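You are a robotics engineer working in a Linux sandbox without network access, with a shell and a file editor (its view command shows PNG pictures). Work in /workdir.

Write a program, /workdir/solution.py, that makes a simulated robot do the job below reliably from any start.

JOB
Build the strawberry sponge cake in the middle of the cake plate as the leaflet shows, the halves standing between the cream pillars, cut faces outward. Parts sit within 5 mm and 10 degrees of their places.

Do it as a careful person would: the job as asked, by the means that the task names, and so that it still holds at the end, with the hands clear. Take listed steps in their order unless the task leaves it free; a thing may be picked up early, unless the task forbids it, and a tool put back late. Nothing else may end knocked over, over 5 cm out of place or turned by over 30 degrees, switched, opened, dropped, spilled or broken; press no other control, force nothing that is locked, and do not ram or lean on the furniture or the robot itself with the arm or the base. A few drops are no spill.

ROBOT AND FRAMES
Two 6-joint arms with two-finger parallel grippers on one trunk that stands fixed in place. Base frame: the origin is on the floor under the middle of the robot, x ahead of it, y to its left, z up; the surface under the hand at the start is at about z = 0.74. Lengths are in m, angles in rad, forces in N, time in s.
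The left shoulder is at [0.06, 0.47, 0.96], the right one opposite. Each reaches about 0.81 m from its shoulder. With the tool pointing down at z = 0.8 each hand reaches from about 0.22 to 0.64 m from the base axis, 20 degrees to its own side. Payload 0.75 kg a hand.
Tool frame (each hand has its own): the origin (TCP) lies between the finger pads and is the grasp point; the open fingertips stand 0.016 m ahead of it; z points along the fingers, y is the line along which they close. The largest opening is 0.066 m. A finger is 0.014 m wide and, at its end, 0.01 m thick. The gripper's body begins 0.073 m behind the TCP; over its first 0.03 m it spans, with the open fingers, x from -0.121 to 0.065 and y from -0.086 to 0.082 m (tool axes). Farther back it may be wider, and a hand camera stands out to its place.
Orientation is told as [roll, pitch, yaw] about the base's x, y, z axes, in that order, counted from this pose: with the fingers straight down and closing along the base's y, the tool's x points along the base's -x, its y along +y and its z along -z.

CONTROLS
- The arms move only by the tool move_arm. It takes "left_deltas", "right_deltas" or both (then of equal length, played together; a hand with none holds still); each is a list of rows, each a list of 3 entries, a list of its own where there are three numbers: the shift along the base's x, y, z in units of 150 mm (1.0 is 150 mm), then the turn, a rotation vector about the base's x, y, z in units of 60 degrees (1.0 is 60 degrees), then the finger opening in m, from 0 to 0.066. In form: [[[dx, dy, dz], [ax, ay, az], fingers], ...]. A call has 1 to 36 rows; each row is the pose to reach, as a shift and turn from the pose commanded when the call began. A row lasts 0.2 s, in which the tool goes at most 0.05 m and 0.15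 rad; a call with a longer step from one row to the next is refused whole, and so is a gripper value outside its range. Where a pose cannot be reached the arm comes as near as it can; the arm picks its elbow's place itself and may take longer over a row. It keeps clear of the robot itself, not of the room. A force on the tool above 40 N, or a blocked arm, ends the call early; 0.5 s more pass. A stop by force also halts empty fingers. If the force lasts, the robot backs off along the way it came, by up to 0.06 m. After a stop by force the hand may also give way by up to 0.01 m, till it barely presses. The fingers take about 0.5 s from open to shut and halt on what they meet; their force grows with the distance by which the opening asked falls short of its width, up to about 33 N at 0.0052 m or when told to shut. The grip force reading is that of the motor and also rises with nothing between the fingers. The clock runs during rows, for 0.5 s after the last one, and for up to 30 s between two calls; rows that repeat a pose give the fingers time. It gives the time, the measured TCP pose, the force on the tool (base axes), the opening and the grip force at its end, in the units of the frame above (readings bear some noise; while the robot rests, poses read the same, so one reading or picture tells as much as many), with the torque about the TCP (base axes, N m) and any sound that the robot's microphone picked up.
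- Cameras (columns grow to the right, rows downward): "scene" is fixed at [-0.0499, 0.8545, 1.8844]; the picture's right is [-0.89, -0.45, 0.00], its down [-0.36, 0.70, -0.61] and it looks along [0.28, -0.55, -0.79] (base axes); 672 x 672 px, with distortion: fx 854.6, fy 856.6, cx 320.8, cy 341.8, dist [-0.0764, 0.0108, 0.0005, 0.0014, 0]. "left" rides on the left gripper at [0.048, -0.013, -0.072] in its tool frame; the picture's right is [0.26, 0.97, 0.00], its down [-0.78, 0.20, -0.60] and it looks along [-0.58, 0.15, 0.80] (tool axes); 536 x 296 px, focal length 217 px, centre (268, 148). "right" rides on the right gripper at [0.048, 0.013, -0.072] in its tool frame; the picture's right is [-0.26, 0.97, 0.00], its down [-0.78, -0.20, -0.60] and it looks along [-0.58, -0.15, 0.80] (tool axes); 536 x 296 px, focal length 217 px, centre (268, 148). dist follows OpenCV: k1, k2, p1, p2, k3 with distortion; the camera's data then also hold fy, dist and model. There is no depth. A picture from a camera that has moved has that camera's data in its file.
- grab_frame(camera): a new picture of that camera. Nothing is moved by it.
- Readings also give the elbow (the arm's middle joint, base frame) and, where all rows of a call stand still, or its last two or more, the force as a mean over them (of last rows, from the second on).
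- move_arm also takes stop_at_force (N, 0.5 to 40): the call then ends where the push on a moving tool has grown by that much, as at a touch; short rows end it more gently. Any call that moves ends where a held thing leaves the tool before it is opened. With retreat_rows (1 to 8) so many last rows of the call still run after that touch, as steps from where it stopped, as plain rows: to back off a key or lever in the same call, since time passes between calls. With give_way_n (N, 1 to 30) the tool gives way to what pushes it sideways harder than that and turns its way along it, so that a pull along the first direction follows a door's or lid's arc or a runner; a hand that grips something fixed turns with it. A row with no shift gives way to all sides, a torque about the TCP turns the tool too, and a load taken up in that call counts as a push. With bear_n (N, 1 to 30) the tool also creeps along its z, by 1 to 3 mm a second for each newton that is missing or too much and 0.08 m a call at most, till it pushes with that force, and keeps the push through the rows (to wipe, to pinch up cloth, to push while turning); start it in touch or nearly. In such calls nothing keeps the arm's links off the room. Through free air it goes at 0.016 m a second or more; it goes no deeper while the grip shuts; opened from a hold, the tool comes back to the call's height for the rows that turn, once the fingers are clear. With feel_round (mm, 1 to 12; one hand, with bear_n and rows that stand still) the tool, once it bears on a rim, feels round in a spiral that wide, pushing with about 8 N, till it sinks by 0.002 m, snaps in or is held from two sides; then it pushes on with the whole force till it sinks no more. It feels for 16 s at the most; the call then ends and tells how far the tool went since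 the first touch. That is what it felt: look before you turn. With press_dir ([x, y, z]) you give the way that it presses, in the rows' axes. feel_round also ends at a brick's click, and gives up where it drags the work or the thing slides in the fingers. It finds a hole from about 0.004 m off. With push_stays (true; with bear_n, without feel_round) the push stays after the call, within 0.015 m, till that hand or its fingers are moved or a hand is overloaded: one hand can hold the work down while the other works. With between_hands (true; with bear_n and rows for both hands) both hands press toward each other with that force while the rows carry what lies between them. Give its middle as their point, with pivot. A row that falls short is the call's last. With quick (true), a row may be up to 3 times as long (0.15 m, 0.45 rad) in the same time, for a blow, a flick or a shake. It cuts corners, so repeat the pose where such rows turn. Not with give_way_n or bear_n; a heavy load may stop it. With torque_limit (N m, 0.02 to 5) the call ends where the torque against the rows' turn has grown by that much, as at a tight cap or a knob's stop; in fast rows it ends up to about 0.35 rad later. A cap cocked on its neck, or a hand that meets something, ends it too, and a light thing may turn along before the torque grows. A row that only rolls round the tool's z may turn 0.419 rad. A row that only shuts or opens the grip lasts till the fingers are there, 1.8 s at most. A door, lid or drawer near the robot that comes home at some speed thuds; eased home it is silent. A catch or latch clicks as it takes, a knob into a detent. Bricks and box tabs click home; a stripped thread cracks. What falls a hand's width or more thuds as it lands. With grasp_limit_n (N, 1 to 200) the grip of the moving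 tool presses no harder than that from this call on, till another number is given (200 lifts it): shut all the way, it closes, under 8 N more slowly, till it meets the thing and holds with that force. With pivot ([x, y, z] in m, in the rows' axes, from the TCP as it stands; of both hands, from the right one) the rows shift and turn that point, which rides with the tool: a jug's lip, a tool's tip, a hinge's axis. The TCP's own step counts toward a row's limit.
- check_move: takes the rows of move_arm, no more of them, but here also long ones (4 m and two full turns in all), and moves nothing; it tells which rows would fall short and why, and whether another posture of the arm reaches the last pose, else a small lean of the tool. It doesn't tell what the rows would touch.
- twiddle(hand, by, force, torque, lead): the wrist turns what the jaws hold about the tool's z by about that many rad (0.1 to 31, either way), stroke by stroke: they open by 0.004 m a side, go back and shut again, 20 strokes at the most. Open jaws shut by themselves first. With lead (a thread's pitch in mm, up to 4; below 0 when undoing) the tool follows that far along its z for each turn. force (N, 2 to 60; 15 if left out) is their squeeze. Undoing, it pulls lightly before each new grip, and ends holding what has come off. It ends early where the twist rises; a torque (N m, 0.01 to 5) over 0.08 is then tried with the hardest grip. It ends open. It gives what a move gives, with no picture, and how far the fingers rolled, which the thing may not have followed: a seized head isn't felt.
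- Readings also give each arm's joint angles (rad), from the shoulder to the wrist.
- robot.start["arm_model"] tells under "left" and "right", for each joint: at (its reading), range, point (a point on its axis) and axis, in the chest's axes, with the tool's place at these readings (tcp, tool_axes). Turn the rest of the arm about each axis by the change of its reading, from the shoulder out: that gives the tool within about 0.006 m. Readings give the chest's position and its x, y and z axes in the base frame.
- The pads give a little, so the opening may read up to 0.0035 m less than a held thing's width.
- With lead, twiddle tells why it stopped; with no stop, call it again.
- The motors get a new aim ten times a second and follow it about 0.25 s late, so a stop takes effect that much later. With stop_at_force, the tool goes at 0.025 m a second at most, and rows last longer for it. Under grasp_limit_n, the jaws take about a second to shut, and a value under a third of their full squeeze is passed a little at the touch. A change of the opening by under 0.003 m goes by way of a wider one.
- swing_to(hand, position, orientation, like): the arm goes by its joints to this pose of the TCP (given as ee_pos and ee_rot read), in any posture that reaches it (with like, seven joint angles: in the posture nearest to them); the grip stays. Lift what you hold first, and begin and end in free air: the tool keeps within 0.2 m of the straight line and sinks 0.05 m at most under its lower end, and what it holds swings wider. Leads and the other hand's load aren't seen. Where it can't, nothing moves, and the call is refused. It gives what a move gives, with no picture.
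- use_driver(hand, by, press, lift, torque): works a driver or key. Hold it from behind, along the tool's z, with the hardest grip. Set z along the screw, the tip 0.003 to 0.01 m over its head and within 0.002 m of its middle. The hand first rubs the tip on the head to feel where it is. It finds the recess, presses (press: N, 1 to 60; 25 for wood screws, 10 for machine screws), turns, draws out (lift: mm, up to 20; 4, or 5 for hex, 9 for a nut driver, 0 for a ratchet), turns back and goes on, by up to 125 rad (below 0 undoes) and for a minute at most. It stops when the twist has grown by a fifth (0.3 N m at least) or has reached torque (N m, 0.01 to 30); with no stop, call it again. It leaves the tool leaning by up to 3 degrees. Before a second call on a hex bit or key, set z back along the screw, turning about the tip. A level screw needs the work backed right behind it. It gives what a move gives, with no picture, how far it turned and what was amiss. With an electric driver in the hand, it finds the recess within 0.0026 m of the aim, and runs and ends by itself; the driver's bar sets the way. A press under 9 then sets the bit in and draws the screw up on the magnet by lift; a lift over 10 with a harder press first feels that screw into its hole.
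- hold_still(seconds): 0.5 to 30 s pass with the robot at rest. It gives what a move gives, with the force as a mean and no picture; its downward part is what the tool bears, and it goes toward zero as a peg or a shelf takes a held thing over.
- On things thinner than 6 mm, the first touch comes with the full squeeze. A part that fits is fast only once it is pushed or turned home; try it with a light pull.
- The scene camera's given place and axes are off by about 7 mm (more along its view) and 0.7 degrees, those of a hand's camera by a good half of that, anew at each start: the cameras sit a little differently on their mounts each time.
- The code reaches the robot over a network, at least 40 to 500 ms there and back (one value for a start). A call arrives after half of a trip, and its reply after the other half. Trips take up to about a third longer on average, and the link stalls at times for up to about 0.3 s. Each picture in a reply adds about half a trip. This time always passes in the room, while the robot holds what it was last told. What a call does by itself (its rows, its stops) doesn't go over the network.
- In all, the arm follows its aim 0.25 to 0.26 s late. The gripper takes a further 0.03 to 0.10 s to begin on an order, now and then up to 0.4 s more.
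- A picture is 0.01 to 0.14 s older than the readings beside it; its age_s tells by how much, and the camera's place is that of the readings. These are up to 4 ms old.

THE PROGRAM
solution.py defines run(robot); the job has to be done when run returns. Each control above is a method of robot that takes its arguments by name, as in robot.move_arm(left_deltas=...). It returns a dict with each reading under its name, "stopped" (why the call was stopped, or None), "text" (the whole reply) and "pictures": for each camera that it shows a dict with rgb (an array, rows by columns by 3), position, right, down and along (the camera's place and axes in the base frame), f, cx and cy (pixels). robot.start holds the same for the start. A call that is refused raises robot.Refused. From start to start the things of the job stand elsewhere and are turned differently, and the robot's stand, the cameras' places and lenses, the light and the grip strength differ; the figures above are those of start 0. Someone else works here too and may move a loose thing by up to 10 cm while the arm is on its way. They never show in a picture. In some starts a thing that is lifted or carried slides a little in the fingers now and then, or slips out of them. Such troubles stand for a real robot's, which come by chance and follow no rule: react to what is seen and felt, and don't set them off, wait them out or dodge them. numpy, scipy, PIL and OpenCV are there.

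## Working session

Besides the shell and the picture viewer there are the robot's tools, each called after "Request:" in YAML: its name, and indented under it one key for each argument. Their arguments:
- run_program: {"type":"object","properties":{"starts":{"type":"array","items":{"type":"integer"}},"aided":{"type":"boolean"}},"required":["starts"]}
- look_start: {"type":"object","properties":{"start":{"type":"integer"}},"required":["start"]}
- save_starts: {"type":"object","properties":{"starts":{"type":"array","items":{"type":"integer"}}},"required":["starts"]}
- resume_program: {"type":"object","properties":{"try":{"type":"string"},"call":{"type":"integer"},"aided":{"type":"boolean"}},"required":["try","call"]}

Start 0 reads:
clock: 0.0
left_ee_pos: [0.3075, 0.1744, 1.0678]
left_ee_rot: [0.007, 0.01, -0.002]
left_contact_force: [1.0, -0.3, 0.0]
left_ft_torque: [0.01, 0.01, -0.02]
left_gripper_width: 0.0659
left_grip_force: 0.1
left_joint angles: [0.873, 0.098, 0.0, 1.424, 0.003, 1.634, 0.869]
left_elbow: [0.1188, 0.4031, 1.2531]
right_ee_pos: [0.3823, -0.1637, 0.9785]
right_ee_rot: [-0.01, 0.014, 0.005]
right_contact_force: [-0.8, 0.5, -0.1]
right_ft_torque: [0.01, 0.03, 0.0]
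right_gripper_width: 0.0663
right_grip_force: 0.1
right_joint angles: [0.759, 0.325, 0.0, 1.405, 0.002, 1.431, 0.752]
right_elbow: [0.1713, -0.3629, 1.2269]
chest position: [-0.0001, -0.0, 0.9601]
chest axes: [[1.0, 0.0, 0.0], [0.0, 1.0, 0.0], [0.0, 0.0, 1.0]]
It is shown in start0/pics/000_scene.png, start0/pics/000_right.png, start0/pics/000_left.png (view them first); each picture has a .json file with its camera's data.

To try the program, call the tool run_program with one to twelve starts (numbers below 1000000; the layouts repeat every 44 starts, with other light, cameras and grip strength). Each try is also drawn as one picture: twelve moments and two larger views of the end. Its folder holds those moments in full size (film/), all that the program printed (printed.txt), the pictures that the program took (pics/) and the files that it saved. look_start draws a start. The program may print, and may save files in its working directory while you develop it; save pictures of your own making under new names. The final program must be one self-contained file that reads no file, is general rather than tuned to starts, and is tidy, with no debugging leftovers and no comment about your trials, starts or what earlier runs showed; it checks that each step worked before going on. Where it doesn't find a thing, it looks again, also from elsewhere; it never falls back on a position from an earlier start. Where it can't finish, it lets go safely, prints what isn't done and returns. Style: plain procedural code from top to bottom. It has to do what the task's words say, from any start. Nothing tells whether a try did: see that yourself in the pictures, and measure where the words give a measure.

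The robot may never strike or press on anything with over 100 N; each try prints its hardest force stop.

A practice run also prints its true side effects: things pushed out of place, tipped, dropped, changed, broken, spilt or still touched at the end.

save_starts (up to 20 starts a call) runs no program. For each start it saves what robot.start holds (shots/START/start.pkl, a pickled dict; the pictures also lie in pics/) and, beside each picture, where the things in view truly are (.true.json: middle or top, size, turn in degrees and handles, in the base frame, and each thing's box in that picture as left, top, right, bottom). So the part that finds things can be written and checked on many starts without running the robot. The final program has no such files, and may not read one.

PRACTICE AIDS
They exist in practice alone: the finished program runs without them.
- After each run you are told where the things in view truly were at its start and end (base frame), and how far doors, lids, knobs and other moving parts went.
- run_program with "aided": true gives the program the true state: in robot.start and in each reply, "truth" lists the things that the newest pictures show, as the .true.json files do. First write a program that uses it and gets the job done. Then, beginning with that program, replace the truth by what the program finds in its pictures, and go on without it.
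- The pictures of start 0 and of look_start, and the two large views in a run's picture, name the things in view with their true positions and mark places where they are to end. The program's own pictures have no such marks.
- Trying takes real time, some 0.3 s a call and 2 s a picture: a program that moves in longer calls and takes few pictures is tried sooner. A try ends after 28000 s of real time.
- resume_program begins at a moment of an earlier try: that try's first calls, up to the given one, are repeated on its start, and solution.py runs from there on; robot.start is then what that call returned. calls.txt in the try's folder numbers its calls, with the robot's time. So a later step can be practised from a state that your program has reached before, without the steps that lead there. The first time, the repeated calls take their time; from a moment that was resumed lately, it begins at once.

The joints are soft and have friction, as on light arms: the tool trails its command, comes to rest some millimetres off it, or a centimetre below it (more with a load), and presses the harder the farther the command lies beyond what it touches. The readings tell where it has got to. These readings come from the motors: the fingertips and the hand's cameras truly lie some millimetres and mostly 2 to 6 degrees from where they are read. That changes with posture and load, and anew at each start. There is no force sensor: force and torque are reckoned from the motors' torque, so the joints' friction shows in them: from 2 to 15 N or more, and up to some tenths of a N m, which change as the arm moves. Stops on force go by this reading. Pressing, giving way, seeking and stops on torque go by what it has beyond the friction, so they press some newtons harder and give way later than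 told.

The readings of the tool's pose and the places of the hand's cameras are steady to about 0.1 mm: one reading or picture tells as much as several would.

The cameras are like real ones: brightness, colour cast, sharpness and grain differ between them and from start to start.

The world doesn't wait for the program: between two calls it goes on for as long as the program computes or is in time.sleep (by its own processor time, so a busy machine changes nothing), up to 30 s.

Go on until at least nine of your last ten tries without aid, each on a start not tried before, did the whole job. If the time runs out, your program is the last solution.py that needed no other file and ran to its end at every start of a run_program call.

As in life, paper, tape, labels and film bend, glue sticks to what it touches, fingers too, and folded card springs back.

```bash
cd /workdir; ls -laR . | head -50; cat start0/pics/*.json; nproc; python3 -V; pip list 2>/dev/null
```

```text
.:
total 16
drwxr-xr-x  4 agent agent 4096 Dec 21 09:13 .
drwxr-xr-x 22 root  root  4096 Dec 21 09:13 ..
drwxr-xr-x  2 agent agent 4096 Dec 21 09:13 pics
drwxr-xr-x  3 agent agent 4096 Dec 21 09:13 start0

./pics:
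total 8
drwxr-xr-x 2 agent agent 4096 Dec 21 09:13 .
drwxr-xr-x 4 agent agent 4096 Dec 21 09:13 ..

./start0:
total 12
drwxr-xr-x 3 agent agent 4096 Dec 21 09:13 .
drwxr-xr-x 4 agent agent 4096 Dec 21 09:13 ..
drwxr-xr-x 2 agent agent 4096 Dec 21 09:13 pics

./start0/pics:
total 1060
drwxr-xr-x 2 agent agent   4096 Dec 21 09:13 .
drwxr-xr-x 3 agent agent   4096 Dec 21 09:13 ..
-rw-r--r-- 1 agent agent    192 Jan  1  1970 000_left.json
-rw-r--r-- 1 agent agent 246516 Jan  1  1970 000_left.png
-rw-r--r-- 1 agent agent    199 Jan  1  1970 000_right.json
-rw-r--r-- 1 agent agent 219074 Jan  1  1970 000_right.png
-rw-r--r-- 1 agent agent    277 Jan  1  1970 000_scene.json
-rw-r--r-- 1 agent agent 591996 Jan  1  1970 000_scene.png
{"position": [0.26, 0.1618, 1.1414], "right": [-0.255, 0.967, 0.0082], "down": [0.7816, 0.2011, 0.5905], "along": [0.5693, 0.157, -0.807], "f": 216.9, "cx": 268.0, "cy": 148.0, "age_s": 0.025}{"position": [0.335, -0.1502, 1.0517], "right": [0.2489, 0.9684, -0.0157], "down": [0.7852, -0.1923, 0.5886], "along": [0.5669, -0.1589, -0.8083], "f": 216.9, "cx": 268.0, "cy": 148.0, "age_s": 0.03}{"position": [-0.0499, 0.8545, 1.8844], "right": [-0.8922, -0.4516, 0.0], "down": [-0.3565, 0.7042, -0.614], "along": [0.2773, -0.5478, -0.7893], "f": 854.6, "cx": 320.8, "cy": 341.8, "fy": 856.6, "dist": [-0.0764, 0.0108, 0.0005, 0.0014, 0], "model": "radial", "age_s": 0.045}2
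Python 3.13.15
```

View /workdir/start0/pics/000_scene.png

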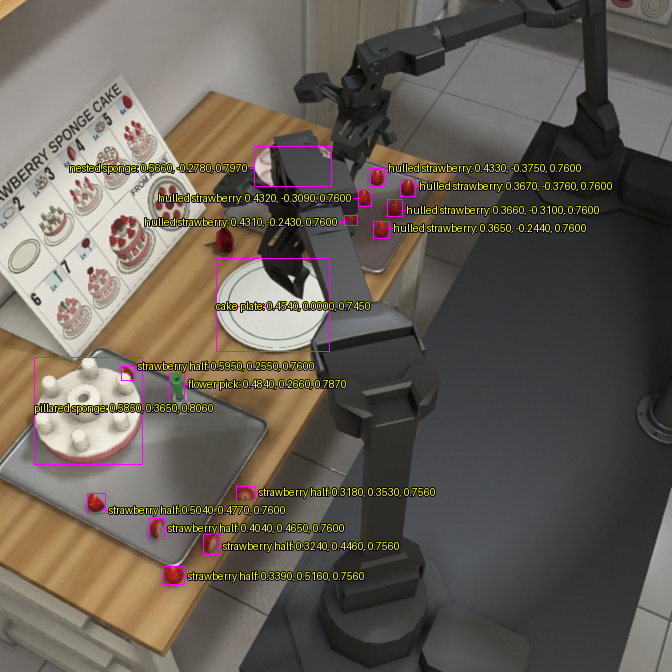

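View /workdir/start0/pics/000_right.png

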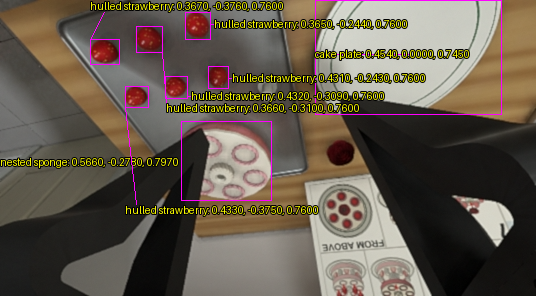

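View /workdir/start0/pics/000_left.png

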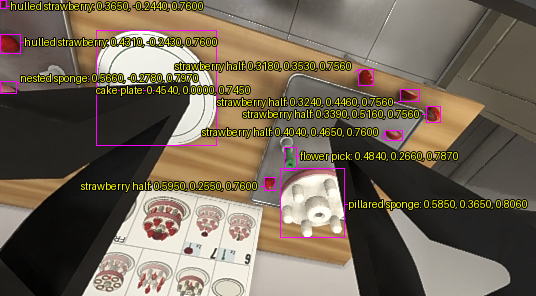

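Request:
save_starts:
  starts: [0,1,2,3,4,5,6,7,8,9,10,11,12,13,14,15,16,17,18,19]

```text
shots/0: start.pkl, pics/000_scene.true.json, pics/000_right.true.json, pics/000_left.true.json
shots/1: start.pkl, pics/000_scene.true.json, pics/000_right.true.json, pics/000_left.true.json
shots/2: start.pkl, pics/000_scene.true.json, pics/000_right.true.json, pics/000_left.true.json
shots/3: start.pkl, pics/000_scene.true.json, pics/000_right.true.json, pics/000_left.true.json
shots/4: start.pkl, pics/000_scene.true.json, pics/000_right.true.json, pics/000_left.true.json
shots/5: start.pkl, pics/000_scene.true.json, pics/000_right.true.json, pics/000_left.true.json
shots/6: start.pkl, pics/000_scene.true.json, pics/000_right.true.json, pics/000_left.true.json
shots/7: start.pkl, pics/000_scene.true.json, pics/000_right.true.json, pics/000_left.true.json
shots/8: start.pkl, pics/000_scene.true.json, pics/000_right.true.json, pics/000_left.true.json
shots/9: start.pkl, pics/000_scene.true.json, pics/000_right.true.json, pics/000_left.true.json
shots/10: start.pkl, pics/000_scene.true.json, pics/000_right.true.json, pics/000_left.true.json
shots/11: start.pkl, pics/000_scene.true.json, pics/000_right.true.json, pics/000_left.true.json
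shots/12: start.pkl, pics/000_scene.true.json, pics/000_right.true.json, pics/000_left.true.json
shots/13: start.pkl, pics/000_scene.true.json, pics/000_right.true.json, pics/000_left.true.json
shots/14: start.pkl, pics/000_scene.true.json, pics/000_right.true.json, pics/000_left.true.json
shots/15: start.pkl, pics/000_scene.true.json, pics/000_right.true.json, pics/000_left.true.json
shots/16: start.pkl, pics/000_scene.true.json, pics/000_right.true.json, pics/000_left.true.json
shots/17: start.pkl, pics/000_scene.true.json, pics/000_right.true.json, pics/000_left.true.json
shots/18: start.pkl, pics/000_scene.true.json, pics/000_right.true.json, pics/000_left.true.json
shots/19: start.pkl, pics/000_scene.true.json, pics/000_right.true.json, pics/000_left.true.json
```

Request:
look_start:
  start: 1

```text
clock: 0.0
left_ee_pos: [0.2794, 0.0726, 1.0619]
left_ee_rot: [0.014, 0.009, -0.001]
left_contact_force: [-0.1, 0.1, 0.4]
left_ft_torque: [0.02, -0.01, 0.0]
left_gripper_width: 0.066
left_grip_force: 0.0
left_joint angles: [1.066, 0.356, 0.0, 1.079, 0.002, 1.724, 1.063]
left_elbow: [0.1371, 0.3336, 1.2182]
right_ee_pos: [0.3193, -0.1514, 1.065]
right_ee_rot: [-0.012, 0.007, 0.003]
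right_contact_force: [0.0, -0.3, 0.2]
right_ft_torque: [-0.03, 0.0, -0.02]
right_gripper_width: 0.0659
right_grip_force: 0.1
right_joint angles: [0.888, 0.187, 0.0, 1.314, -0.002, 1.655, 0.885]
right_elbow: [0.1303, -0.3801, 1.2454]
chest position: [0.0001, -0.0, 0.9601]
chest axes: [[1.0, 0.0004, 0.0], [-0.0004, 1.0, 0.0], [0.0, 0.0, 1.0]]
pictures: runs/002_start1/pics/000_scene.png, runs/002_start1/pics/000_right.png, runs/002_start1/pics/000_left.png
```

```bash
cd /workdir; cat shots/0/pics/000_scene.true.json; echo; ls shots/0 shots/0/pics; python3 -c "
import pickle
d=pickle.load(open('shots/0/start.pkl','rb'))
for k,v in d.items():
    if k=='pictures':
        for c,p in v.items(): print(c,{a:(b if a!='rgb' else b.shape) for a,b in p.items()})
    else: print(k,':',v)
"; python3 -c "import cv2,scipy,numpy;print(cv2.__version__,scipy.__version__,numpy.__version__)"; python3 -c "import matplotlib"; python3 -c "import torch"; python3 -c "import sklearn"; free -g; which gcc g++ cc
```

```text
{"time_s": 0.0, "things": [{"name": "cake plate", "centre": [0.454, 0.0, 0.745], "size": [0.22, 0.22, 0.01], "yaw": -1.0, "tilt": 0, "foot_top_z": [0.74, 0.75], "box": [216, 258, 329, 351]}, {"name": "pillared sponge", "centre": [0.585, 0.365, 0.806], "size": [0.16, 0.158, 0.064], "yaw": -90.0, "tilt": 0, "foot_top_z": [0.774, 0.838], "box": [34, 357, 142, 464]}, {"name": "nested sponge", "centre": [0.566, -0.278, 0.797], "size": [0.16, 0.158, 0.046], "yaw": -89.0, "tilt": 0, "foot_top_z": [0.774, 0.82], "box": [254, 146, 331, 186]}, {"name": "strawberry half", "centre": [0.595, 0.255, 0.76], "size": [0.016, 0.028, 0.032], "yaw": 47.0, "tilt": 0, "foot_top_z": [0.744, 0.775], "box": [121, 366, 134, 380]}, {"name": "strawberry half", "centre": [0.504, 0.477, 0.76], "size": [0.016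, 0.028, 0.032], "yaw": -90.0, "tilt": 0, "foot_top_z": [0.744, 0.775], "box": [87, 493, 105, 513]}, {"name": "strawberry half", "centre": [0.324, 0.446, 0.756], "size": [0.016, 0.028, 0.032], "yaw": 178.0, "tilt": 0, "foot_top_z": [0.74, 0.771], "box": [203, 534, 219, 554]}, {"name": "strawberry half", "centre": [0.339, 0.516, 0.756], "size": [0.016, 0.028, 0.032], "yaw": -61.0, "tilt": 0, "foot_top_z": [0.74, 0.771], "box": [163, 566, 184, 584]}, {"name": "strawberry half", "centre": [0.318, 0.353, 0.756], "size": [0.016, 0.028, 0.032], "yaw": 126.0, "tilt": 0, "foot_top_z": [0.74, 0.771], "box": [236, 486, 255, 501]}, {"name": "strawberry half", "centre": [0.404, 0.465, 0.76], "size": [0.016, 0.028, 0.032], "yaw": -169.0, "tilt": 0, "foot_top_z": [0.744, 0.775], "box": [149, 518, 164, 539]}, {"name": "hulled strawberry", "centre": [0.367, -0.376, 0.76], "size": [0.028, 0.028, 0.032], "yaw": -89.0, "tilt": 0, "foot_top_z": [0.744, 0.775], "box": [400, 179, 415, 196]}, {"name": "hulled strawberry", "centre": [0.366, -0.31, 0.76], "size": [0.028, 0.028, 0.032], "yaw": -42.0, "tilt": 0, "foot_top_z": [0.744, 0.775], "box": [387, 199, 402, 216]}, {"name": "hulled strawberry", "centre": [0.365, -0.244, 0.76], "size": [0.028, 0.028, 0.032], "yaw": 5.0, "tilt": 0, "foot_top_z": [0.744, 0.775], "box": [373, 221, 389, 238]}, {"name": "hulled strawberry", "centre": [0.433, -0.375, 0.76], "size": [0.028, 0.028, 0.032], "yaw": 52.0, "tilt": 0, "foot_top_z": [0.744, 0.775], "box": [370, 168, 384, 186]}, {"name": "hulled strawberry", "centre": [0.432, -0.309, 0.76], "size": [0.028, 0.028, 0.032], "yaw": 99.0, "tilt": 0, "foot_top_z": [0.744, 0.775], "box": [358, 189, 371, 206]}, {"name": "hulled strawberry", "centre": [0.431, -0.243, 0.76], "size": [0.028, 0.028, 0.032], "yaw": 146.0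, "tilt": 0, "foot_top_z": [0.744, 0.775], "box": [344, 215, 357, 225]}, {"name": "flower pick", "centre": [0.484, 0.266, 0.787], "size": [0.021, 0.02, 0.082], "yaw": -90.0, "tilt": 2, "foot_top_z": [0.746, 0.828], "box": [169, 373, 184, 401]}]}
shots/0:
pics
start.pkl

shots/0/pics:
000_left.json
000_left.png
000_left.true.json
000_right.json
000_right.png
000_right.true.json
000_scene.json
000_scene.png
000_scene.true.json
stopped : None
text : clock: 0.0
left_ee_pos: [0.3075, 0.1744, 1.0678]
left_ee_rot: [0.007, 0.01, -0.002]
left_contact_force: [1.0, -0.3, 0.0]
left_ft_torque: [0.01, 0.01, -0.02]
left_gripper_width: 0.0659
left_grip_force: 0.1
left_joint angles: [0.873, 0.098, 0.0, 1.424, 0.003, 1.634, 0.869]
left_elbow: [0.1188, 0.4031, 1.2531]
right_ee_pos: [0.3823, -0.1637, 0.9785]
right_ee_rot: [-0.01, 0.014, 0.005]
right_contact_force: [-0.8, 0.5, -0.1]
right_ft_torque: [0.01, 0.03, 0.0]
right_gripper_width: 0.0663
right_grip_force: 0.1
right_joint angles: [0.759, 0.325, 0.0, 1.405, 0.002, 1.431, 0.752]
right_elbow: [0.1713, -0.3629, 1.2269]
chest position: [-0.0001, -0.0, 0.9601]
chest axes: [[1.0, 0.0, 0.0], [0.0, 1.0, 0.0], [0.0, 0.0, 1.0]]
clock : 0.0
left_ee_pos : [0.3075, 0.1744, 1.0678]
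left_ee_rot : [0.007, 0.01, -0.002]
left_contact_force : [1.0, -0.3, 0.0]
left_ft_torque : [0.01, 0.01, -0.02]
left_gripper_width : 0.0659
left_grip_force : 0.1
left_joint angles : [0.873, 0.098, 0.0, 1.424, 0.003, 1.634, 0.869]
left_elbow : [0.1188, 0.4031, 1.2531]
right_ee_pos : [0.3823, -0.1637, 0.9785]
right_ee_rot : [-0.01, 0.014, 0.005]
right_contact_force : [-0.8, 0.5, -0.1]
right_ft_torque : [0.01, 0.03, 0.0]
right_gripper_width : 0.0663
right_grip_force : 0.1
right_joint angles : [0.759, 0.325, 0.0, 1.405, 0.002, 1.431, 0.752]
right_elbow : [0.1713, -0.3629, 1.2269]
chest position : [-0.0001, -0.0, 0.9601]
chest axes : [[1.0, 0.0, 0.0], [0.0, 1.0, 0.0], [0.0, 0.0, 1.0]]
scene {'position': array([-0.0499,  0.8545,  1.8844]), 'right': array([-0.8922, -0.4516,  0.    ]), 'down': array([-0.3565,  0.7042, -0.614 ]), 'along': array([ 0.2773, -0.5478, -0.7893]), 'f': 854.6, 'cx': 320.8, 'cy': 341.8, 'fy': 856.6, 'dist': array([-0.0764,  0.0108,  0.0005,  0.0014,  0.    ]), 'model': 'radial', 'age_s': 0.045, 'rgb': (672, 672, 3)}
right {'position': array([ 0.335 , -0.1502,  1.0517]), 'right': array([ 0.2489,  0.9684, -0.0157]), 'down': array([ 0.7852, -0.1923,  0.5886]), 'along': array([ 0.5669, -0.1589, -0.8083]), 'f': 216.9, 'cx': 268.0, 'cy': 148.0, 'age_s': 0.03, 'rgb': (296, 536, 3)}
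left {'position': array([0.26  , 0.1618, 1.1414]), 'right': array([-0.255 ,  0.967 ,  0.0082]), 'down': array([0.7816, 0.2011, 0.5905]), 'along': array([ 0.5693,  0.157 , -0.807 ]), 'f': 216.9, 'cx': 268.0, 'cy': 148.0, 'age_s': 0.025, 'rgb': (296, 536, 3)}
arm_model : {'left': {'at': [0.87214, 0.09756, 0.0, 1.42384, 0.00314, 1.63293, 0.869], 'range': [[-3.05433, 3.05433], [-1.81514, 1.22173], [0.0, 0.0], [0.03491, 3.10669], [-3.05433, 3.05433], [-1.8326, 2.19911], [-3.05433, 3.05433]], 'point': [[0.06, 0.47, -0.048], [0.06, 0.47, 0.0], [0.06, 0.47, 0.0], [0.1169, 0.4022, 0.2928], [0.2454, 0.2493, 0.3026], [0.3097, 0.1728, 0.3075], [0.3085, 0.1736, 0.2028]], 'axis': [[0.0, 0.0, -1.0], [0.7657, 0.6432, 0.0], [0.0, 0.0, 0.0], [0.7657, 0.6432, 0.0], [-0.6424, 0.7648, -0.0492], [0.7658, 0.6431, -0.0032], [0.0106, -0.0078, 0.9999]], 'slides': [False, False, False, False, False, False, False], 'tcp': [0.3076, 0.1744, 0.1078], 'tool_axes': [[-0.9999, 0.0024, 0.0099], [0.0025, 1.0, 0.0077], [-0.0099, 0.0078, -0.9999]]}, 'right': {'at': [0.75887, 0.32411, 0.0, 1.40429, 0.00227, 1.43134, 0.75206], 'range': [[-3.05433, 3.05433], [-1.81514, 1.22173], [0.0, 0.0], [0.03491, 3.10669], [-3.05433, 3.05433], [-1.8326, 2.19911], [-3.05433, 3.05433]], 'point': [[0.06, -0.47, -0.0481], [0.06, -0.47, 0.0], [0.06, -0.47, 0.0], [0.1703, -0.3654, 0.2654], [0.3136, -0.2295, 0.234], [0.3853, -0.1615, 0.2183], [0.3837, -0.1627, 0.1136]], 'axis': [[0.0, 0.0, 1.0], [-0.6881, 0.7256, 0.0], [0.0, 0.0, 0.0], [-0.6881, 0.7256, 0.0], [0.7166, 0.6796, -0.157], [-0.6879, 0.7258, 0.0022], [-0.0147, -0.0109, -0.9998]], 'slides': [False, False, False, False, False, False, False], 'tcp': [0.3824, -0.1637, 0.0186], 'tool_axes': [[-0.9999, -0.0056, 0.014], [-0.0057, 0.9999, -0.0108], [-0.0139, -0.0109, -0.9998]]}}
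4.12.0 1.16.1 2.3.5
               total        used        free      shared  buff/cache   available
Mem:               3           0           3           0           0           3
Swap:              0           0           0Traceback (most recent call last):
  File "<string>", line 1, in <module>
    import matplotlib
ModuleNotFoundError: No module named 'matplotlib'
Traceback (most recent call last):
  File "<string>", line 1, in <module>
    import torch
ModuleNotFoundError: No module named 'torch'
Traceback (most recent call last):
  File "<string>", line 1, in <module>
    import sklearn
ModuleNotFoundError: No module named 'sklearn'
which: no gcc in (/usr/local/sbin:/usr/local/bin:/usr/sbin:/usr/bin:/sbin:/bin)
which: no g++ in (/usr/local/sbin:/usr/local/bin:/usr/sbin:/usr/bin:/sbin:/bin)
which: no cc in (/usr/local/sbin:/usr/local/bin:/usr/sbin:/usr/bin:/sbin:/bin)
```

View /workdir/runs/002_start1/pics/000_scene.png

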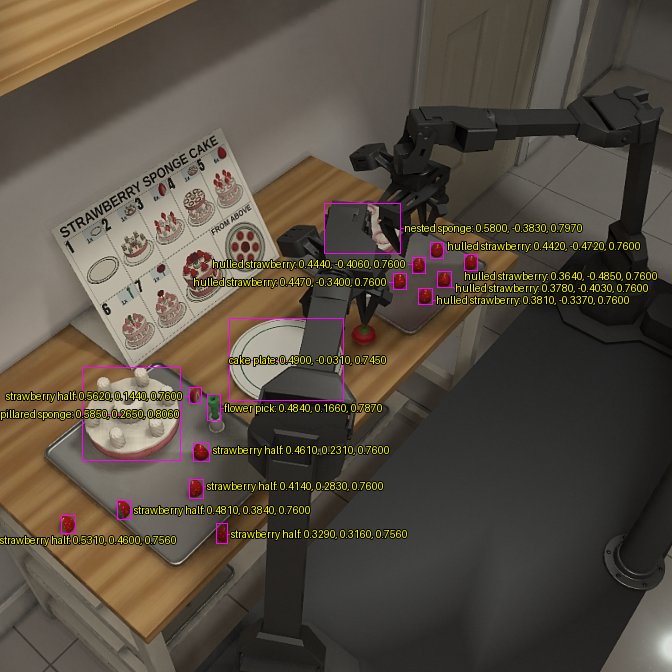

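```bash
cd /workdir; mkdir -p dev view; cat > dev/overview.py <<'E'
import pickle,json,cv2,numpy as np,sys
ids=[int(a) for a in sys.argv[2:]]
ims=[pickle.load(open(f'shots/{i}/start.pkl','rb'))['pictures']['scene']['rgb'] for i in ids]
ims=[cv2.putText(np.ascontiguousarray(im),str(i),(10,40),0,1.2,(255,255,0),2) for i,im in zip(ids,ims)]
while len(ims)%3: ims.append(np.zeros_like(ims[0]))
m=np.vstack([np.hstack(ims[k:k+3]) for k in range(0,len(ims),3)])
cv2.imwrite(sys.argv[1],m[:,:,::-1])
E
python3 dev/overview.py view/a.png 2 3 4 5 6 7; python3 dev/overview.py view/b.png 8 9 10 11 12 13
python3 - <<'E'
import json
for i in range(20):
    th={}
    for c in ['scene','left','right']:
        for t in json.load(open(f'shots/{i}/pics/000_{c}.true.json'))['things']:
            th[(t['name'],tuple(t['centre']))]=t
    print(i,json.load(open(f'shots/{i}/pics/000_scene.json'))['position'])
    for (n,c),t in sorted(th.items()):
        if n not in('strawberry half','hulled strawberry'): print('   ',n,c,t['size'],t['yaw'],t['tilt'])
    for nn in ('strawberry half','hulled strawberry'):
        print('   ',nn,[(c[0],c[1],t['yaw']) for (n,c),t in sorted(th.items()) if n==nn], set((tuple(t['size']),t['tilt']) for (n,c),t in th.items() if n==nn))
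E
```

```text
0 [-0.0499, 0.8545, 1.8844]
    cake plate (0.454, 0.0, 0.745) [0.22, 0.22, 0.01] -1.0 0
    flower pick (0.484, 0.266, 0.787) [0.021, 0.02, 0.082] -90.0 2
    nested sponge (0.566, -0.278, 0.797) [0.16, 0.158, 0.046] -89.0 0
    pillared sponge (0.585, 0.365, 0.806) [0.16, 0.158, 0.064] -90.0 0
    strawberry half [(0.318, 0.353, 126.0), (0.324, 0.446, 178.0), (0.339, 0.516, -61.0), (0.404, 0.465, -169.0), (0.504, 0.477, -90.0), (0.595, 0.255, 47.0)] {((0.016, 0.028, 0.032), 0)}
    hulled strawberry [(0.365, -0.244, 5.0), (0.366, -0.31, -42.0), (0.367, -0.376, -89.0), (0.431, -0.243, 146.0), (0.432, -0.309, 99.0), (0.433, -0.375, 52.0)] {((0.028, 0.028, 0.032), 0)}
1 [-0.1878, 0.7057, 1.8896]
    cake plate (0.49, -0.031, 0.745) [0.22, 0.22, 0.01] 12.0 0
    flower pick (0.484, 0.166, 0.787) [0.021, 0.02, 0.082] -90.0 2
    nested sponge (0.58, -0.383, 0.797) [0.16, 0.158, 0.046] -93.0 0
    pillared sponge (0.585, 0.265, 0.806) [0.16, 0.158, 0.064] -90.0 0
    strawberry half [(0.329, 0.316, -128.0), (0.414, 0.283, 14.0), (0.461, 0.231, -68.0), (0.481, 0.384, 71.0), (0.531, 0.46, 60.0), (0.562, 0.144, -165.0)] {((0.016, 0.028, 0.032), 0)}
    hulled strawberry [(0.364, -0.485, -139.0), (0.378, -0.403, -46.0), (0.381, -0.337, 1.0), (0.442, -0.472, 48.0), (0.444, -0.406, 95.0), (0.447, -0.34, 142.0)] {((0.028, 0.028, 0.032), 0)}
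2 [0.002, 0.4023, 2.1018]
    cake plate (0.487, 0.009, 0.745) [0.22, 0.22, 0.01] -2.0 0
    flower pick (0.484, 0.216, 0.787) [0.021, 0.02, 0.082] -90.0 2
    nested sponge (0.573, -0.268, 0.797) [0.16, 0.158, 0.046] -91.0 0
    pillared sponge (0.585, 0.315, 0.806) [0.16, 0.158, 0.064] -90.0 0
    strawberry half [(0.316, 0.373, -146.0), (0.348, 0.154, -118.0), (0.361, 0.48, -92.0), (0.411, 0.406, -113.0), (0.421, 0.28, 139.0), (0.488, 0.436, -82.0)] {((0.016, 0.028, 0.032), 0)}
    hulled strawberry [(0.372, -0.36, -91.0), (0.373, -0.294, -44.0), (0.373, -0.228, 3.0), (0.438, -0.361, 50.0), (0.439, -0.295, 97.0), (0.439, -0.229, 144.0)] {((0.028, 0.028, 0.032), 0)}
3 [-0.1153, -0.0618, 2.1476]
    cake plate (0.399, 0.007, 0.745) [0.22, 0.22, 0.01] 3.0 0
    flower pick (0.434, 0.216, 0.787) [0.021, 0.02, 0.082] -90.0 2
    nested sponge (0.535, -0.295, 0.797) [0.16, 0.158, 0.046] -90.0 0
    pillared sponge (0.535, 0.315, 0.806) [0.16, 0.158, 0.064] -90.0 0
    strawberry half [(0.259, 0.464, -47.0), (0.331, 0.321, -27.0), (0.363, 0.187, 106.0), (0.496, 0.513, 83.0), (0.525, 0.426, 22.0), (0.553, 0.018, 155.0)] {((0.016, 0.028, 0.032), 0)}
    hulled strawberry [(0.335, -0.39, -90.0), (0.335, -0.324, -43.0), (0.335, -0.258, 4.0), (0.401, -0.39, 51.0), (0.403, -0.31, 178.0), (0.414, -0.253, 162.0)] {((0.028, 0.028, 0.032), 0)}
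4 [0.1101, 1.1537, 1.5301]
    cake plate (0.517, 0.064, 0.745) [0.22, 0.22, 0.01] 13.0 0
    flower pick (0.534, 0.266, 0.787) [0.021, 0.02, 0.082] -90.0 2
    nested sponge (0.629, -0.233, 0.797) [0.16, 0.158, 0.046] -91.0 0
    pillared sponge (0.635, 0.365, 0.806) [0.16, 0.158, 0.064] -90.0 0
    strawberry half [(0.367, 0.299, 141.0), (0.409, 0.358, -167.0), (0.45, 0.269, 133.0), (0.493, 0.481, 31.0), (0.515, 0.337, 14.0), (0.624, 0.243, 56.0)] {((0.016, 0.028, 0.032), 0)}
    hulled strawberry [(0.428, -0.326, -91.0), (0.43, -0.197, 3.0), (0.443, -0.262, -20.0), (0.494, -0.326, 50.0), (0.494, -0.26, 97.0), (0.495, -0.194, 144.0)] {((0.028, 0.028, 0.032), 0)}
5 [-0.2106, 0.0402, 2.128]
    cake plate (0.367, 0.014, 0.745) [0.22, 0.22, 0.01] 1.0 0
    flower pick (0.384, 0.216, 0.787) [0.021, 0.02, 0.082] -90.0 2
    nested sponge (0.465, -0.261, 0.797) [0.16, 0.158, 0.046] -90.0 0
    pillared sponge (0.485, 0.315, 0.806) [0.16, 0.158, 0.064] -90.0 0
    strawberry half [(0.279, 0.205, -34.0), (0.289, 0.508, 114.0), (0.345, 0.242, -166.0), (0.352, 0.441, -46.0), (0.467, 0.206, -133.0), (0.557, 0.2, -165.0)] {((0.016, 0.028, 0.032), 0)}
    hulled strawberry [(0.265, -0.355, -90.0), (0.265, -0.289, -43.0), (0.266, -0.223, 4.0), (0.331, -0.356, 51.0), (0.331, -0.29, 98.0), (0.332, -0.224, 145.0)] {((0.028, 0.028, 0.032), 0)}
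6 [0.2757, -0.2793, 1.841]
    cake plate (0.489, -0.058, 0.745) [0.22, 0.22, 0.01] -2.0 0
    flower pick (0.514, 0.154, 0.787) [0.021, 0.02, 0.082] -91.0 2
    nested sponge (0.622, -0.346, 0.797) [0.16, 0.158, 0.046] -93.0 0
    pillared sponge (0.618, 0.251, 0.806) [0.16, 0.158, 0.064] -91.0 0
    strawberry half [(0.401, 0.377, -132.0), (0.452, 0.242, 31.0), (0.458, 0.301, -166.0), (0.519, 0.474, 87.0), (0.556, 0.135, 134.0), (0.61, 0.136, -98.0)] {((0.016, 0.028, 0.032), 0)}
    hulled strawberry [(0.417, -0.43, -93.0), (0.424, -0.298, 1.0), (0.434, -0.369, 6.0), (0.483, -0.418, -117.0), (0.486, -0.368, 95.0), (0.505, -0.294, -123.0)] {((0.028, 0.028, 0.032), 0)}
7 [0.0575, -1.005, 1.6535]
    cake plate (0.451, -0.014, 0.745) [0.22, 0.22, 0.01] 0.0 0
    flower pick (0.469, 0.209, 0.787) [0.021, 0.02, 0.082] -92.0 2
    nested sponge (0.585, -0.295, 0.797) [0.16, 0.158, 0.046] -90.0 0
    pillared sponge (0.573, 0.306, 0.806) [0.16, 0.158, 0.064] -92.0 0
    strawberry half [(0.35, 0.51, -119.0), (0.369, 0.431, -58.0), (0.377, 0.226, 146.0), (0.421, 0.302, 23.0), (0.518, 0.188, 9.0), (0.594, 0.033, 164.0)] {((0.016, 0.028, 0.032), 0)}
    hulled strawberry [(0.385, -0.324, -43.0), (0.385, -0.258, 4.0), (0.386, -0.387, -91.0), (0.446, -0.308, -160.0), (0.451, -0.39, 51.0), (0.451, -0.258, 145.0)] {((0.028, 0.028, 0.032), 0)}
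8 [0.1038, -0.324, 2.1565]
    cake plate (0.483, -0.058, 0.745) [0.22, 0.22, 0.01] 3.0 0
    flower pick (0.484, 0.116, 0.787) [0.021, 0.02, 0.082] -90.0 2
    nested sponge (0.568, -0.369, 0.797) [0.16, 0.158, 0.046] -89.0 0
    pillared sponge (0.585, 0.215, 0.806) [0.16, 0.158, 0.064] -90.0 0
    sugar rose (0.379, -0.267, 0.757) [0.042, 0.042, 0.058] 44.0 64
    strawberry half [(0.318, 0.131, -172.0), (0.422, 0.282, 72.0), (0.442, 0.109, 129.0), (0.528, 0.375, 96.0), (0.561, 0.333, 68.0)] {((0.016, 0.028, 0.032), 0)}
    hulled strawberry [(0.368, -0.334, 5.0), (0.369, -0.466, -89.0), (0.369, -0.4, -42.0), (0.434, -0.333, 146.0), (0.435, -0.465, 52.0), (0.435, -0.399, 99.0)] {((0.028, 0.028, 0.032), 0)}
9 [0.0951, -0.0914, 2.204]
    cake plate (0.498, 0.092, 0.745) [0.22, 0.22, 0.01] 1.0 0
    flower pick (0.484, 0.266, 0.787) [0.021, 0.02, 0.082] -90.0 2
    nested sponge (0.572, -0.236, 0.797) [0.16, 0.158, 0.046] -86.0 0
    pillared sponge (0.585, 0.365, 0.806) [0.16, 0.158, 0.064] -90.0 0
    strawberry half [(0.316, 0.307, -89.0), (0.36, 0.568, -48.0), (0.362, 0.457, 168.0), (0.398, 0.313, 18.0), (0.477, 0.551, 176.0), (0.536, 0.545, 69.0)] {((0.016, 0.028, 0.032), 0)}
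    hulled strawberry [(0.37, -0.211, 8.0), (0.374, -0.277, -39.0), (0.378, -0.343, -86.0), (0.436, -0.208, 149.0), (0.44, -0.273, 102.0), (0.444, -0.339, 55.0)] {((0.028, 0.028, 0.032), 0)}
10 [-0.0026, -0.2415, 2.1266]
    cake plate (0.457, 0.016, 0.745) [0.22, 0.22, 0.01] 5.0 0
    flower pick (0.484, 0.216, 0.787) [0.021, 0.02, 0.082] -90.0 2
    nested sponge (0.563, -0.322, 0.797) [0.16, 0.158, 0.046] -90.0 0
    pillared sponge (0.585, 0.315, 0.806) [0.16, 0.158, 0.064] -90.0 0
    strawberry half [(0.312, 0.253, 48.0), (0.315, 0.362, -26.0), (0.355, 0.212, 166.0), (0.357, 0.413, -160.0), (0.358, 0.337, -96.0), (0.397, 0.203, -58.0)] {((0.016, 0.028, 0.032), 0)}
    hulled strawberry [(0.362, -0.415, -90.0), (0.363, -0.283, 4.0), (0.379, -0.354, 133.0), (0.428, -0.416, 51.0), (0.429, -0.35, 98.0), (0.429, -0.284, 145.0)] {((0.028, 0.028, 0.032), 0)}
11 [-0.0364, 0.842, 1.8975]
    cake plate (0.42, 0.01, 0.745) [0.22, 0.22, 0.01] 0.0 0
    flower pick (0.434, 0.215, 0.787) [0.021, 0.02, 0.082] -90.0 2
    nested sponge (0.535, -0.295, 0.797) [0.16, 0.158, 0.046] -90.0 0
    pillared sponge (0.535, 0.315, 0.806) [0.16, 0.158, 0.064] -90.0 0
    strawberry half [(0.269, 0.304, 35.0), (0.279, 0.373, 173.0), (0.335, 0.229, -175.0), (0.342, 0.502, -118.0), (0.457, 0.431, 44.0), (0.604, 0.117, -26.0)] {((0.016, 0.028, 0.032), 0)}
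    hulled strawberry [(0.329, -0.405, 43.0), (0.335, -0.324, -43.0), (0.335, -0.258, 4.0), (0.401, -0.39, 51.0), (0.401, -0.324, 98.0), (0.401, -0.258, 145.0)] {((0.028, 0.028, 0.032), 0)}
12 [0.0309, 0.9738, 1.8557]
    cake plate (0.551, 0.045, 0.745) [0.22, 0.22, 0.01] -1.0 0
    flower pick (0.484, 0.266, 0.787) [0.021, 0.02, 0.082] -90.0 2
    nested sponge (0.585, -0.245, 0.797) [0.16, 0.158, 0.046] -90.0 0
    pillared sponge (0.585, 0.365, 0.806) [0.16, 0.158, 0.064] -90.0 0
    strawberry half [(0.334, 0.514, -159.0), (0.369, 0.369, -98.0), (0.411, 0.573, 101.0), (0.424, 0.285, 64.0), (0.477, 0.355, 36.0), (0.64, 0.24, 135.0)] {((0.016, 0.028, 0.032), 0)}
    hulled strawberry [(0.385, -0.34, -90.0), (0.385, -0.274, -43.0), (0.385, -0.208, 4.0), (0.451, -0.34, 51.0), (0.451, -0.208, 145.0), (0.463, -0.275, -172.0)] {((0.028, 0.028, 0.032), 0)}
13 [0.2429, -0.2608, 1.8147]
    cake plate (0.462, 0.049, 0.745) [0.22, 0.22, 0.01] 0.0 0
    flower pick (0.484, 0.216, 0.787) [0.021, 0.02, 0.082] -90.0 2
    nested sponge (0.585, -0.295, 0.797) [0.16, 0.158, 0.046] -90.0 0
    pillared sponge (0.585, 0.315, 0.806) [0.16, 0.158, 0.064] -90.0 0
    strawberry half [(0.389, 0.409, -156.0), (0.423, 0.26, 136.0), (0.437, 0.209, 79.0), (0.459, 0.427, 176.0), (0.579, 0.48, -87.0), (0.605, 0.137, 0.0)] {((0.016, 0.028, 0.032), 0)}
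    hulled strawberry [(0.385, -0.39, -90.0), (0.385, -0.324, -43.0), (0.385, -0.258, 4.0), (0.451, -0.39, 51.0), (0.451, -0.324, 98.0), (0.452, -0.241, -125.0)] {((0.028, 0.028, 0.032), 0)}
14 [0.1673, 0.7238, 1.9966]
    cake plate (0.566, -0.002, 0.745) [0.22, 0.22, 0.01] -6.0 0
    flower pick (0.584, 0.216, 0.787) [0.021, 0.02, 0.082] -90.0 2
    nested sponge (0.682, -0.287, 0.797) [0.16, 0.158, 0.046] -91.0 0
    pillared sponge (0.685, 0.315, 0.806) [0.16, 0.158, 0.064] -90.0 0
    strawberry half [(0.414, 0.239, 40.0), (0.421, 0.425, 65.0), (0.444, 0.504, 69.0), (0.487, 0.381, -102.0), (0.505, 0.209, -174.0), (0.71, 0.193, 135.0)] {((0.016, 0.028, 0.032), 0)}
    hulled strawberry [(0.48, -0.378, -91.0), (0.481, -0.312, -44.0), (0.482, -0.246, 3.0), (0.546, -0.38, 50.0), (0.547, -0.314, 97.0), (0.548, -0.248, 144.0)] {((0.028, 0.028, 0.032), 0)}
15 [0.1867, -0.0733, 2.1876]
    cake plate (0.626, 0.067, 0.745) [0.22, 0.22, 0.01] 13.0 0
    flower pick (0.569, 0.265, 0.787) [0.021, 0.02, 0.082] -91.0 2
    nested sponge (0.675, -0.254, 0.797) [0.16, 0.158, 0.046] -91.0 0
    pillared sponge (0.671, 0.364, 0.806) [0.16, 0.158, 0.064] -91.0 0
    strawberry half [(0.46, 0.516, -95.0), (0.461, 0.437, -36.0), (0.491, 0.247, -144.0), (0.527, 0.41, 134.0), (0.54, 0.343, 88.0), (0.644, 0.492, 93.0)] {((0.016, 0.028, 0.032), 0)}
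    hulled strawberry [(0.473, -0.344, -91.0), (0.475, -0.278, -44.0), (0.476, -0.212, 3.0), (0.539, -0.346, 50.0), (0.558, -0.281, -165.0), (0.558, -0.209, -103.0)] {((0.028, 0.028, 0.032), 0)}
16 [-0.2884, -0.8379, 1.7817]
    cake plate (0.426, -0.096, 0.745) [0.22, 0.22, 0.01] 0.0 0
    flower pick (0.468, 0.108, 0.787) [0.021, 0.02, 0.082] -88.0 2
    nested sponge (0.573, -0.389, 0.797) [0.16, 0.158, 0.046] -91.0 0
    pillared sponge (0.566, 0.211, 0.806) [0.16, 0.158, 0.064] -88.0 0
    strawberry half [(0.336, 0.259, 161.0), (0.342, 0.078, 74.0), (0.386, 0.395, 113.0), (0.452, 0.22, -11.0), (0.459, 0.172, -139.0), (0.552, 0.102, 72.0)] {((0.016, 0.028, 0.032), 0)}
    hulled strawberry [(0.371, -0.48, -91.0), (0.372, -0.414, -44.0), (0.374, -0.348, 3.0), (0.437, -0.481, 50.0), (0.438, -0.415, 97.0), (0.44, -0.349, 144.0)] {((0.028, 0.028, 0.032), 0)}
17 [0.2201, -0.8788, 1.5081]
    cake plate (0.51, -0.104, 0.745) [0.22, 0.22, 0.01] -16.0 0
    flower pick (0.516, 0.107, 0.787) [0.021, 0.02, 0.082] -94.0 2
    nested sponge (0.628, -0.4, 0.797) [0.16, 0.158, 0.046] -91.0 0
    pillared sponge (0.623, 0.199, 0.806) [0.16, 0.158, 0.064] -94.0 0
    strawberry half [(0.408, 0.29, -99.0), (0.43, 0.102, -129.0), (0.459, 0.422, 16.0), (0.47, 0.286, 79.0), (0.569, 0.394, -120.0), (0.61, 0.318, 106.0)] {((0.016, 0.028, 0.032), 0)}
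    hulled strawberry [(0.426, -0.491, -91.0), (0.428, -0.425, -44.0), (0.429, -0.359, 3.0), (0.492, -0.493, 50.0), (0.494, -0.427, 97.0), (0.495, -0.361, 144.0)] {((0.028, 0.028, 0.032), 0)}
18 [-0.0161, 0.044, 1.8582]
    cake plate (0.456, -0.035, 0.745) [0.22, 0.22, 0.01] -1.0 0
    flower pick (0.363, 0.176, 0.787) [0.021, 0.02, 0.082] -93.0 2
    nested sponge (0.485, -0.345, 0.797) [0.16, 0.158, 0.046] -90.0 0
    pillared sponge (0.469, 0.27, 0.806) [0.16, 0.158, 0.064] -93.0 0
    strawberry half [(0.334, 0.28, -4.0), (0.344, 0.469, -120.0), (0.349, 0.348, 26.0), (0.385, 0.396, -120.0), (0.444, 0.395, -106.0), (0.469, 0.143, 125.0)] {((0.016, 0.028, 0.032), 0)}
    hulled strawberry [(0.285, -0.44, -90.0), (0.285, -0.374, -43.0), (0.285, -0.308, 4.0), (0.351, -0.44, 51.0), (0.351, -0.374, 98.0), (0.351, -0.308, 145.0)] {((0.028, 0.028, 0.032), 0)}
19 [0.2087, 0.0857, 1.82]
    cake plate (0.5, -0.057, 0.745) [0.22, 0.22, 0.01] 10.0 0
    flower pick (0.534, 0.166, 0.787) [0.021, 0.02, 0.082] -90.0 2
    nested sponge (0.623, -0.367, 0.797) [0.16, 0.158, 0.046] -90.0 0
    pillared sponge (0.635, 0.265, 0.806) [0.16, 0.158, 0.064] -90.0 0
    strawberry half [(0.365, 0.236, 34.0), (0.367, 0.182, -116.0), (0.444, 0.362, -16.0), (0.494, 0.175, 103.0), (0.494, 0.329, 42.0), (0.589, 0.149, 83.0)] {((0.016, 0.028, 0.032), 0)}
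    hulled strawberry [(0.423, -0.462, -90.0), (0.423, -0.396, -43.0), (0.423, -0.33, 4.0), (0.489, -0.45, -112.0), (0.489, -0.33, 145.0), (0.496, -0.388, -41.0)] {((0.028, 0.028, 0.032), 0)}
```

View /workdir/view/a.png

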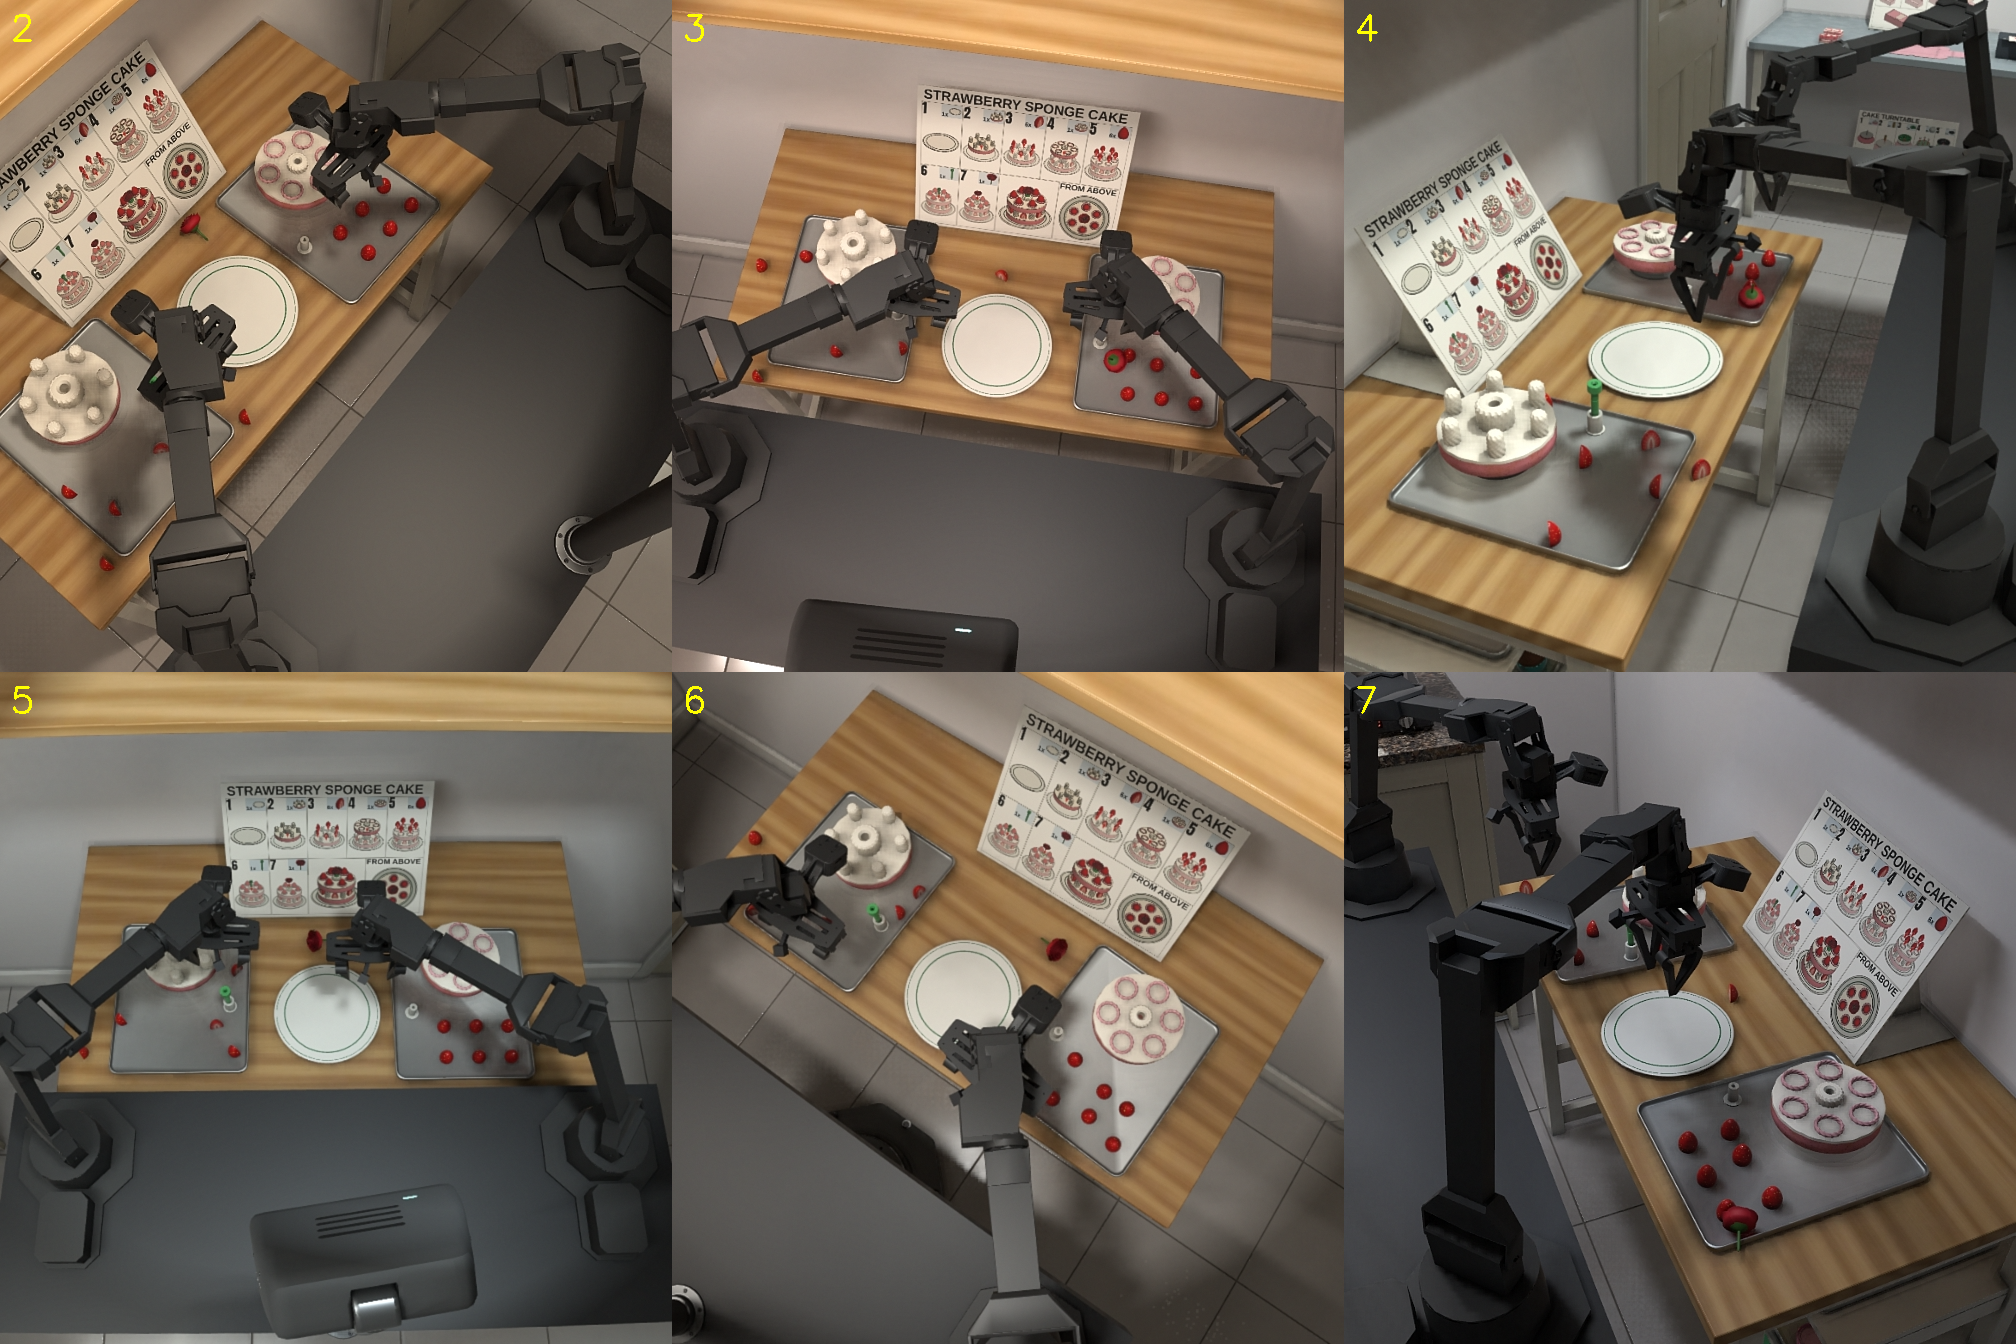

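```bash
cd /workdir; python3 - <<'E'
import pickle,cv2,numpy as np
im=pickle.load(open('shots/19/start.pkl','rb'))['pictures']['scene']['rgb']
cv2.imwrite('view/c.png',cv2.resize(im[:,:,::-1],None,fx=2.5,fy=2.5,interpolation=cv2.INTER_CUBIC))
E
python3 dev/overview.py view/a.png 14 15 16 17 18 19
```

```text
(no output)
```

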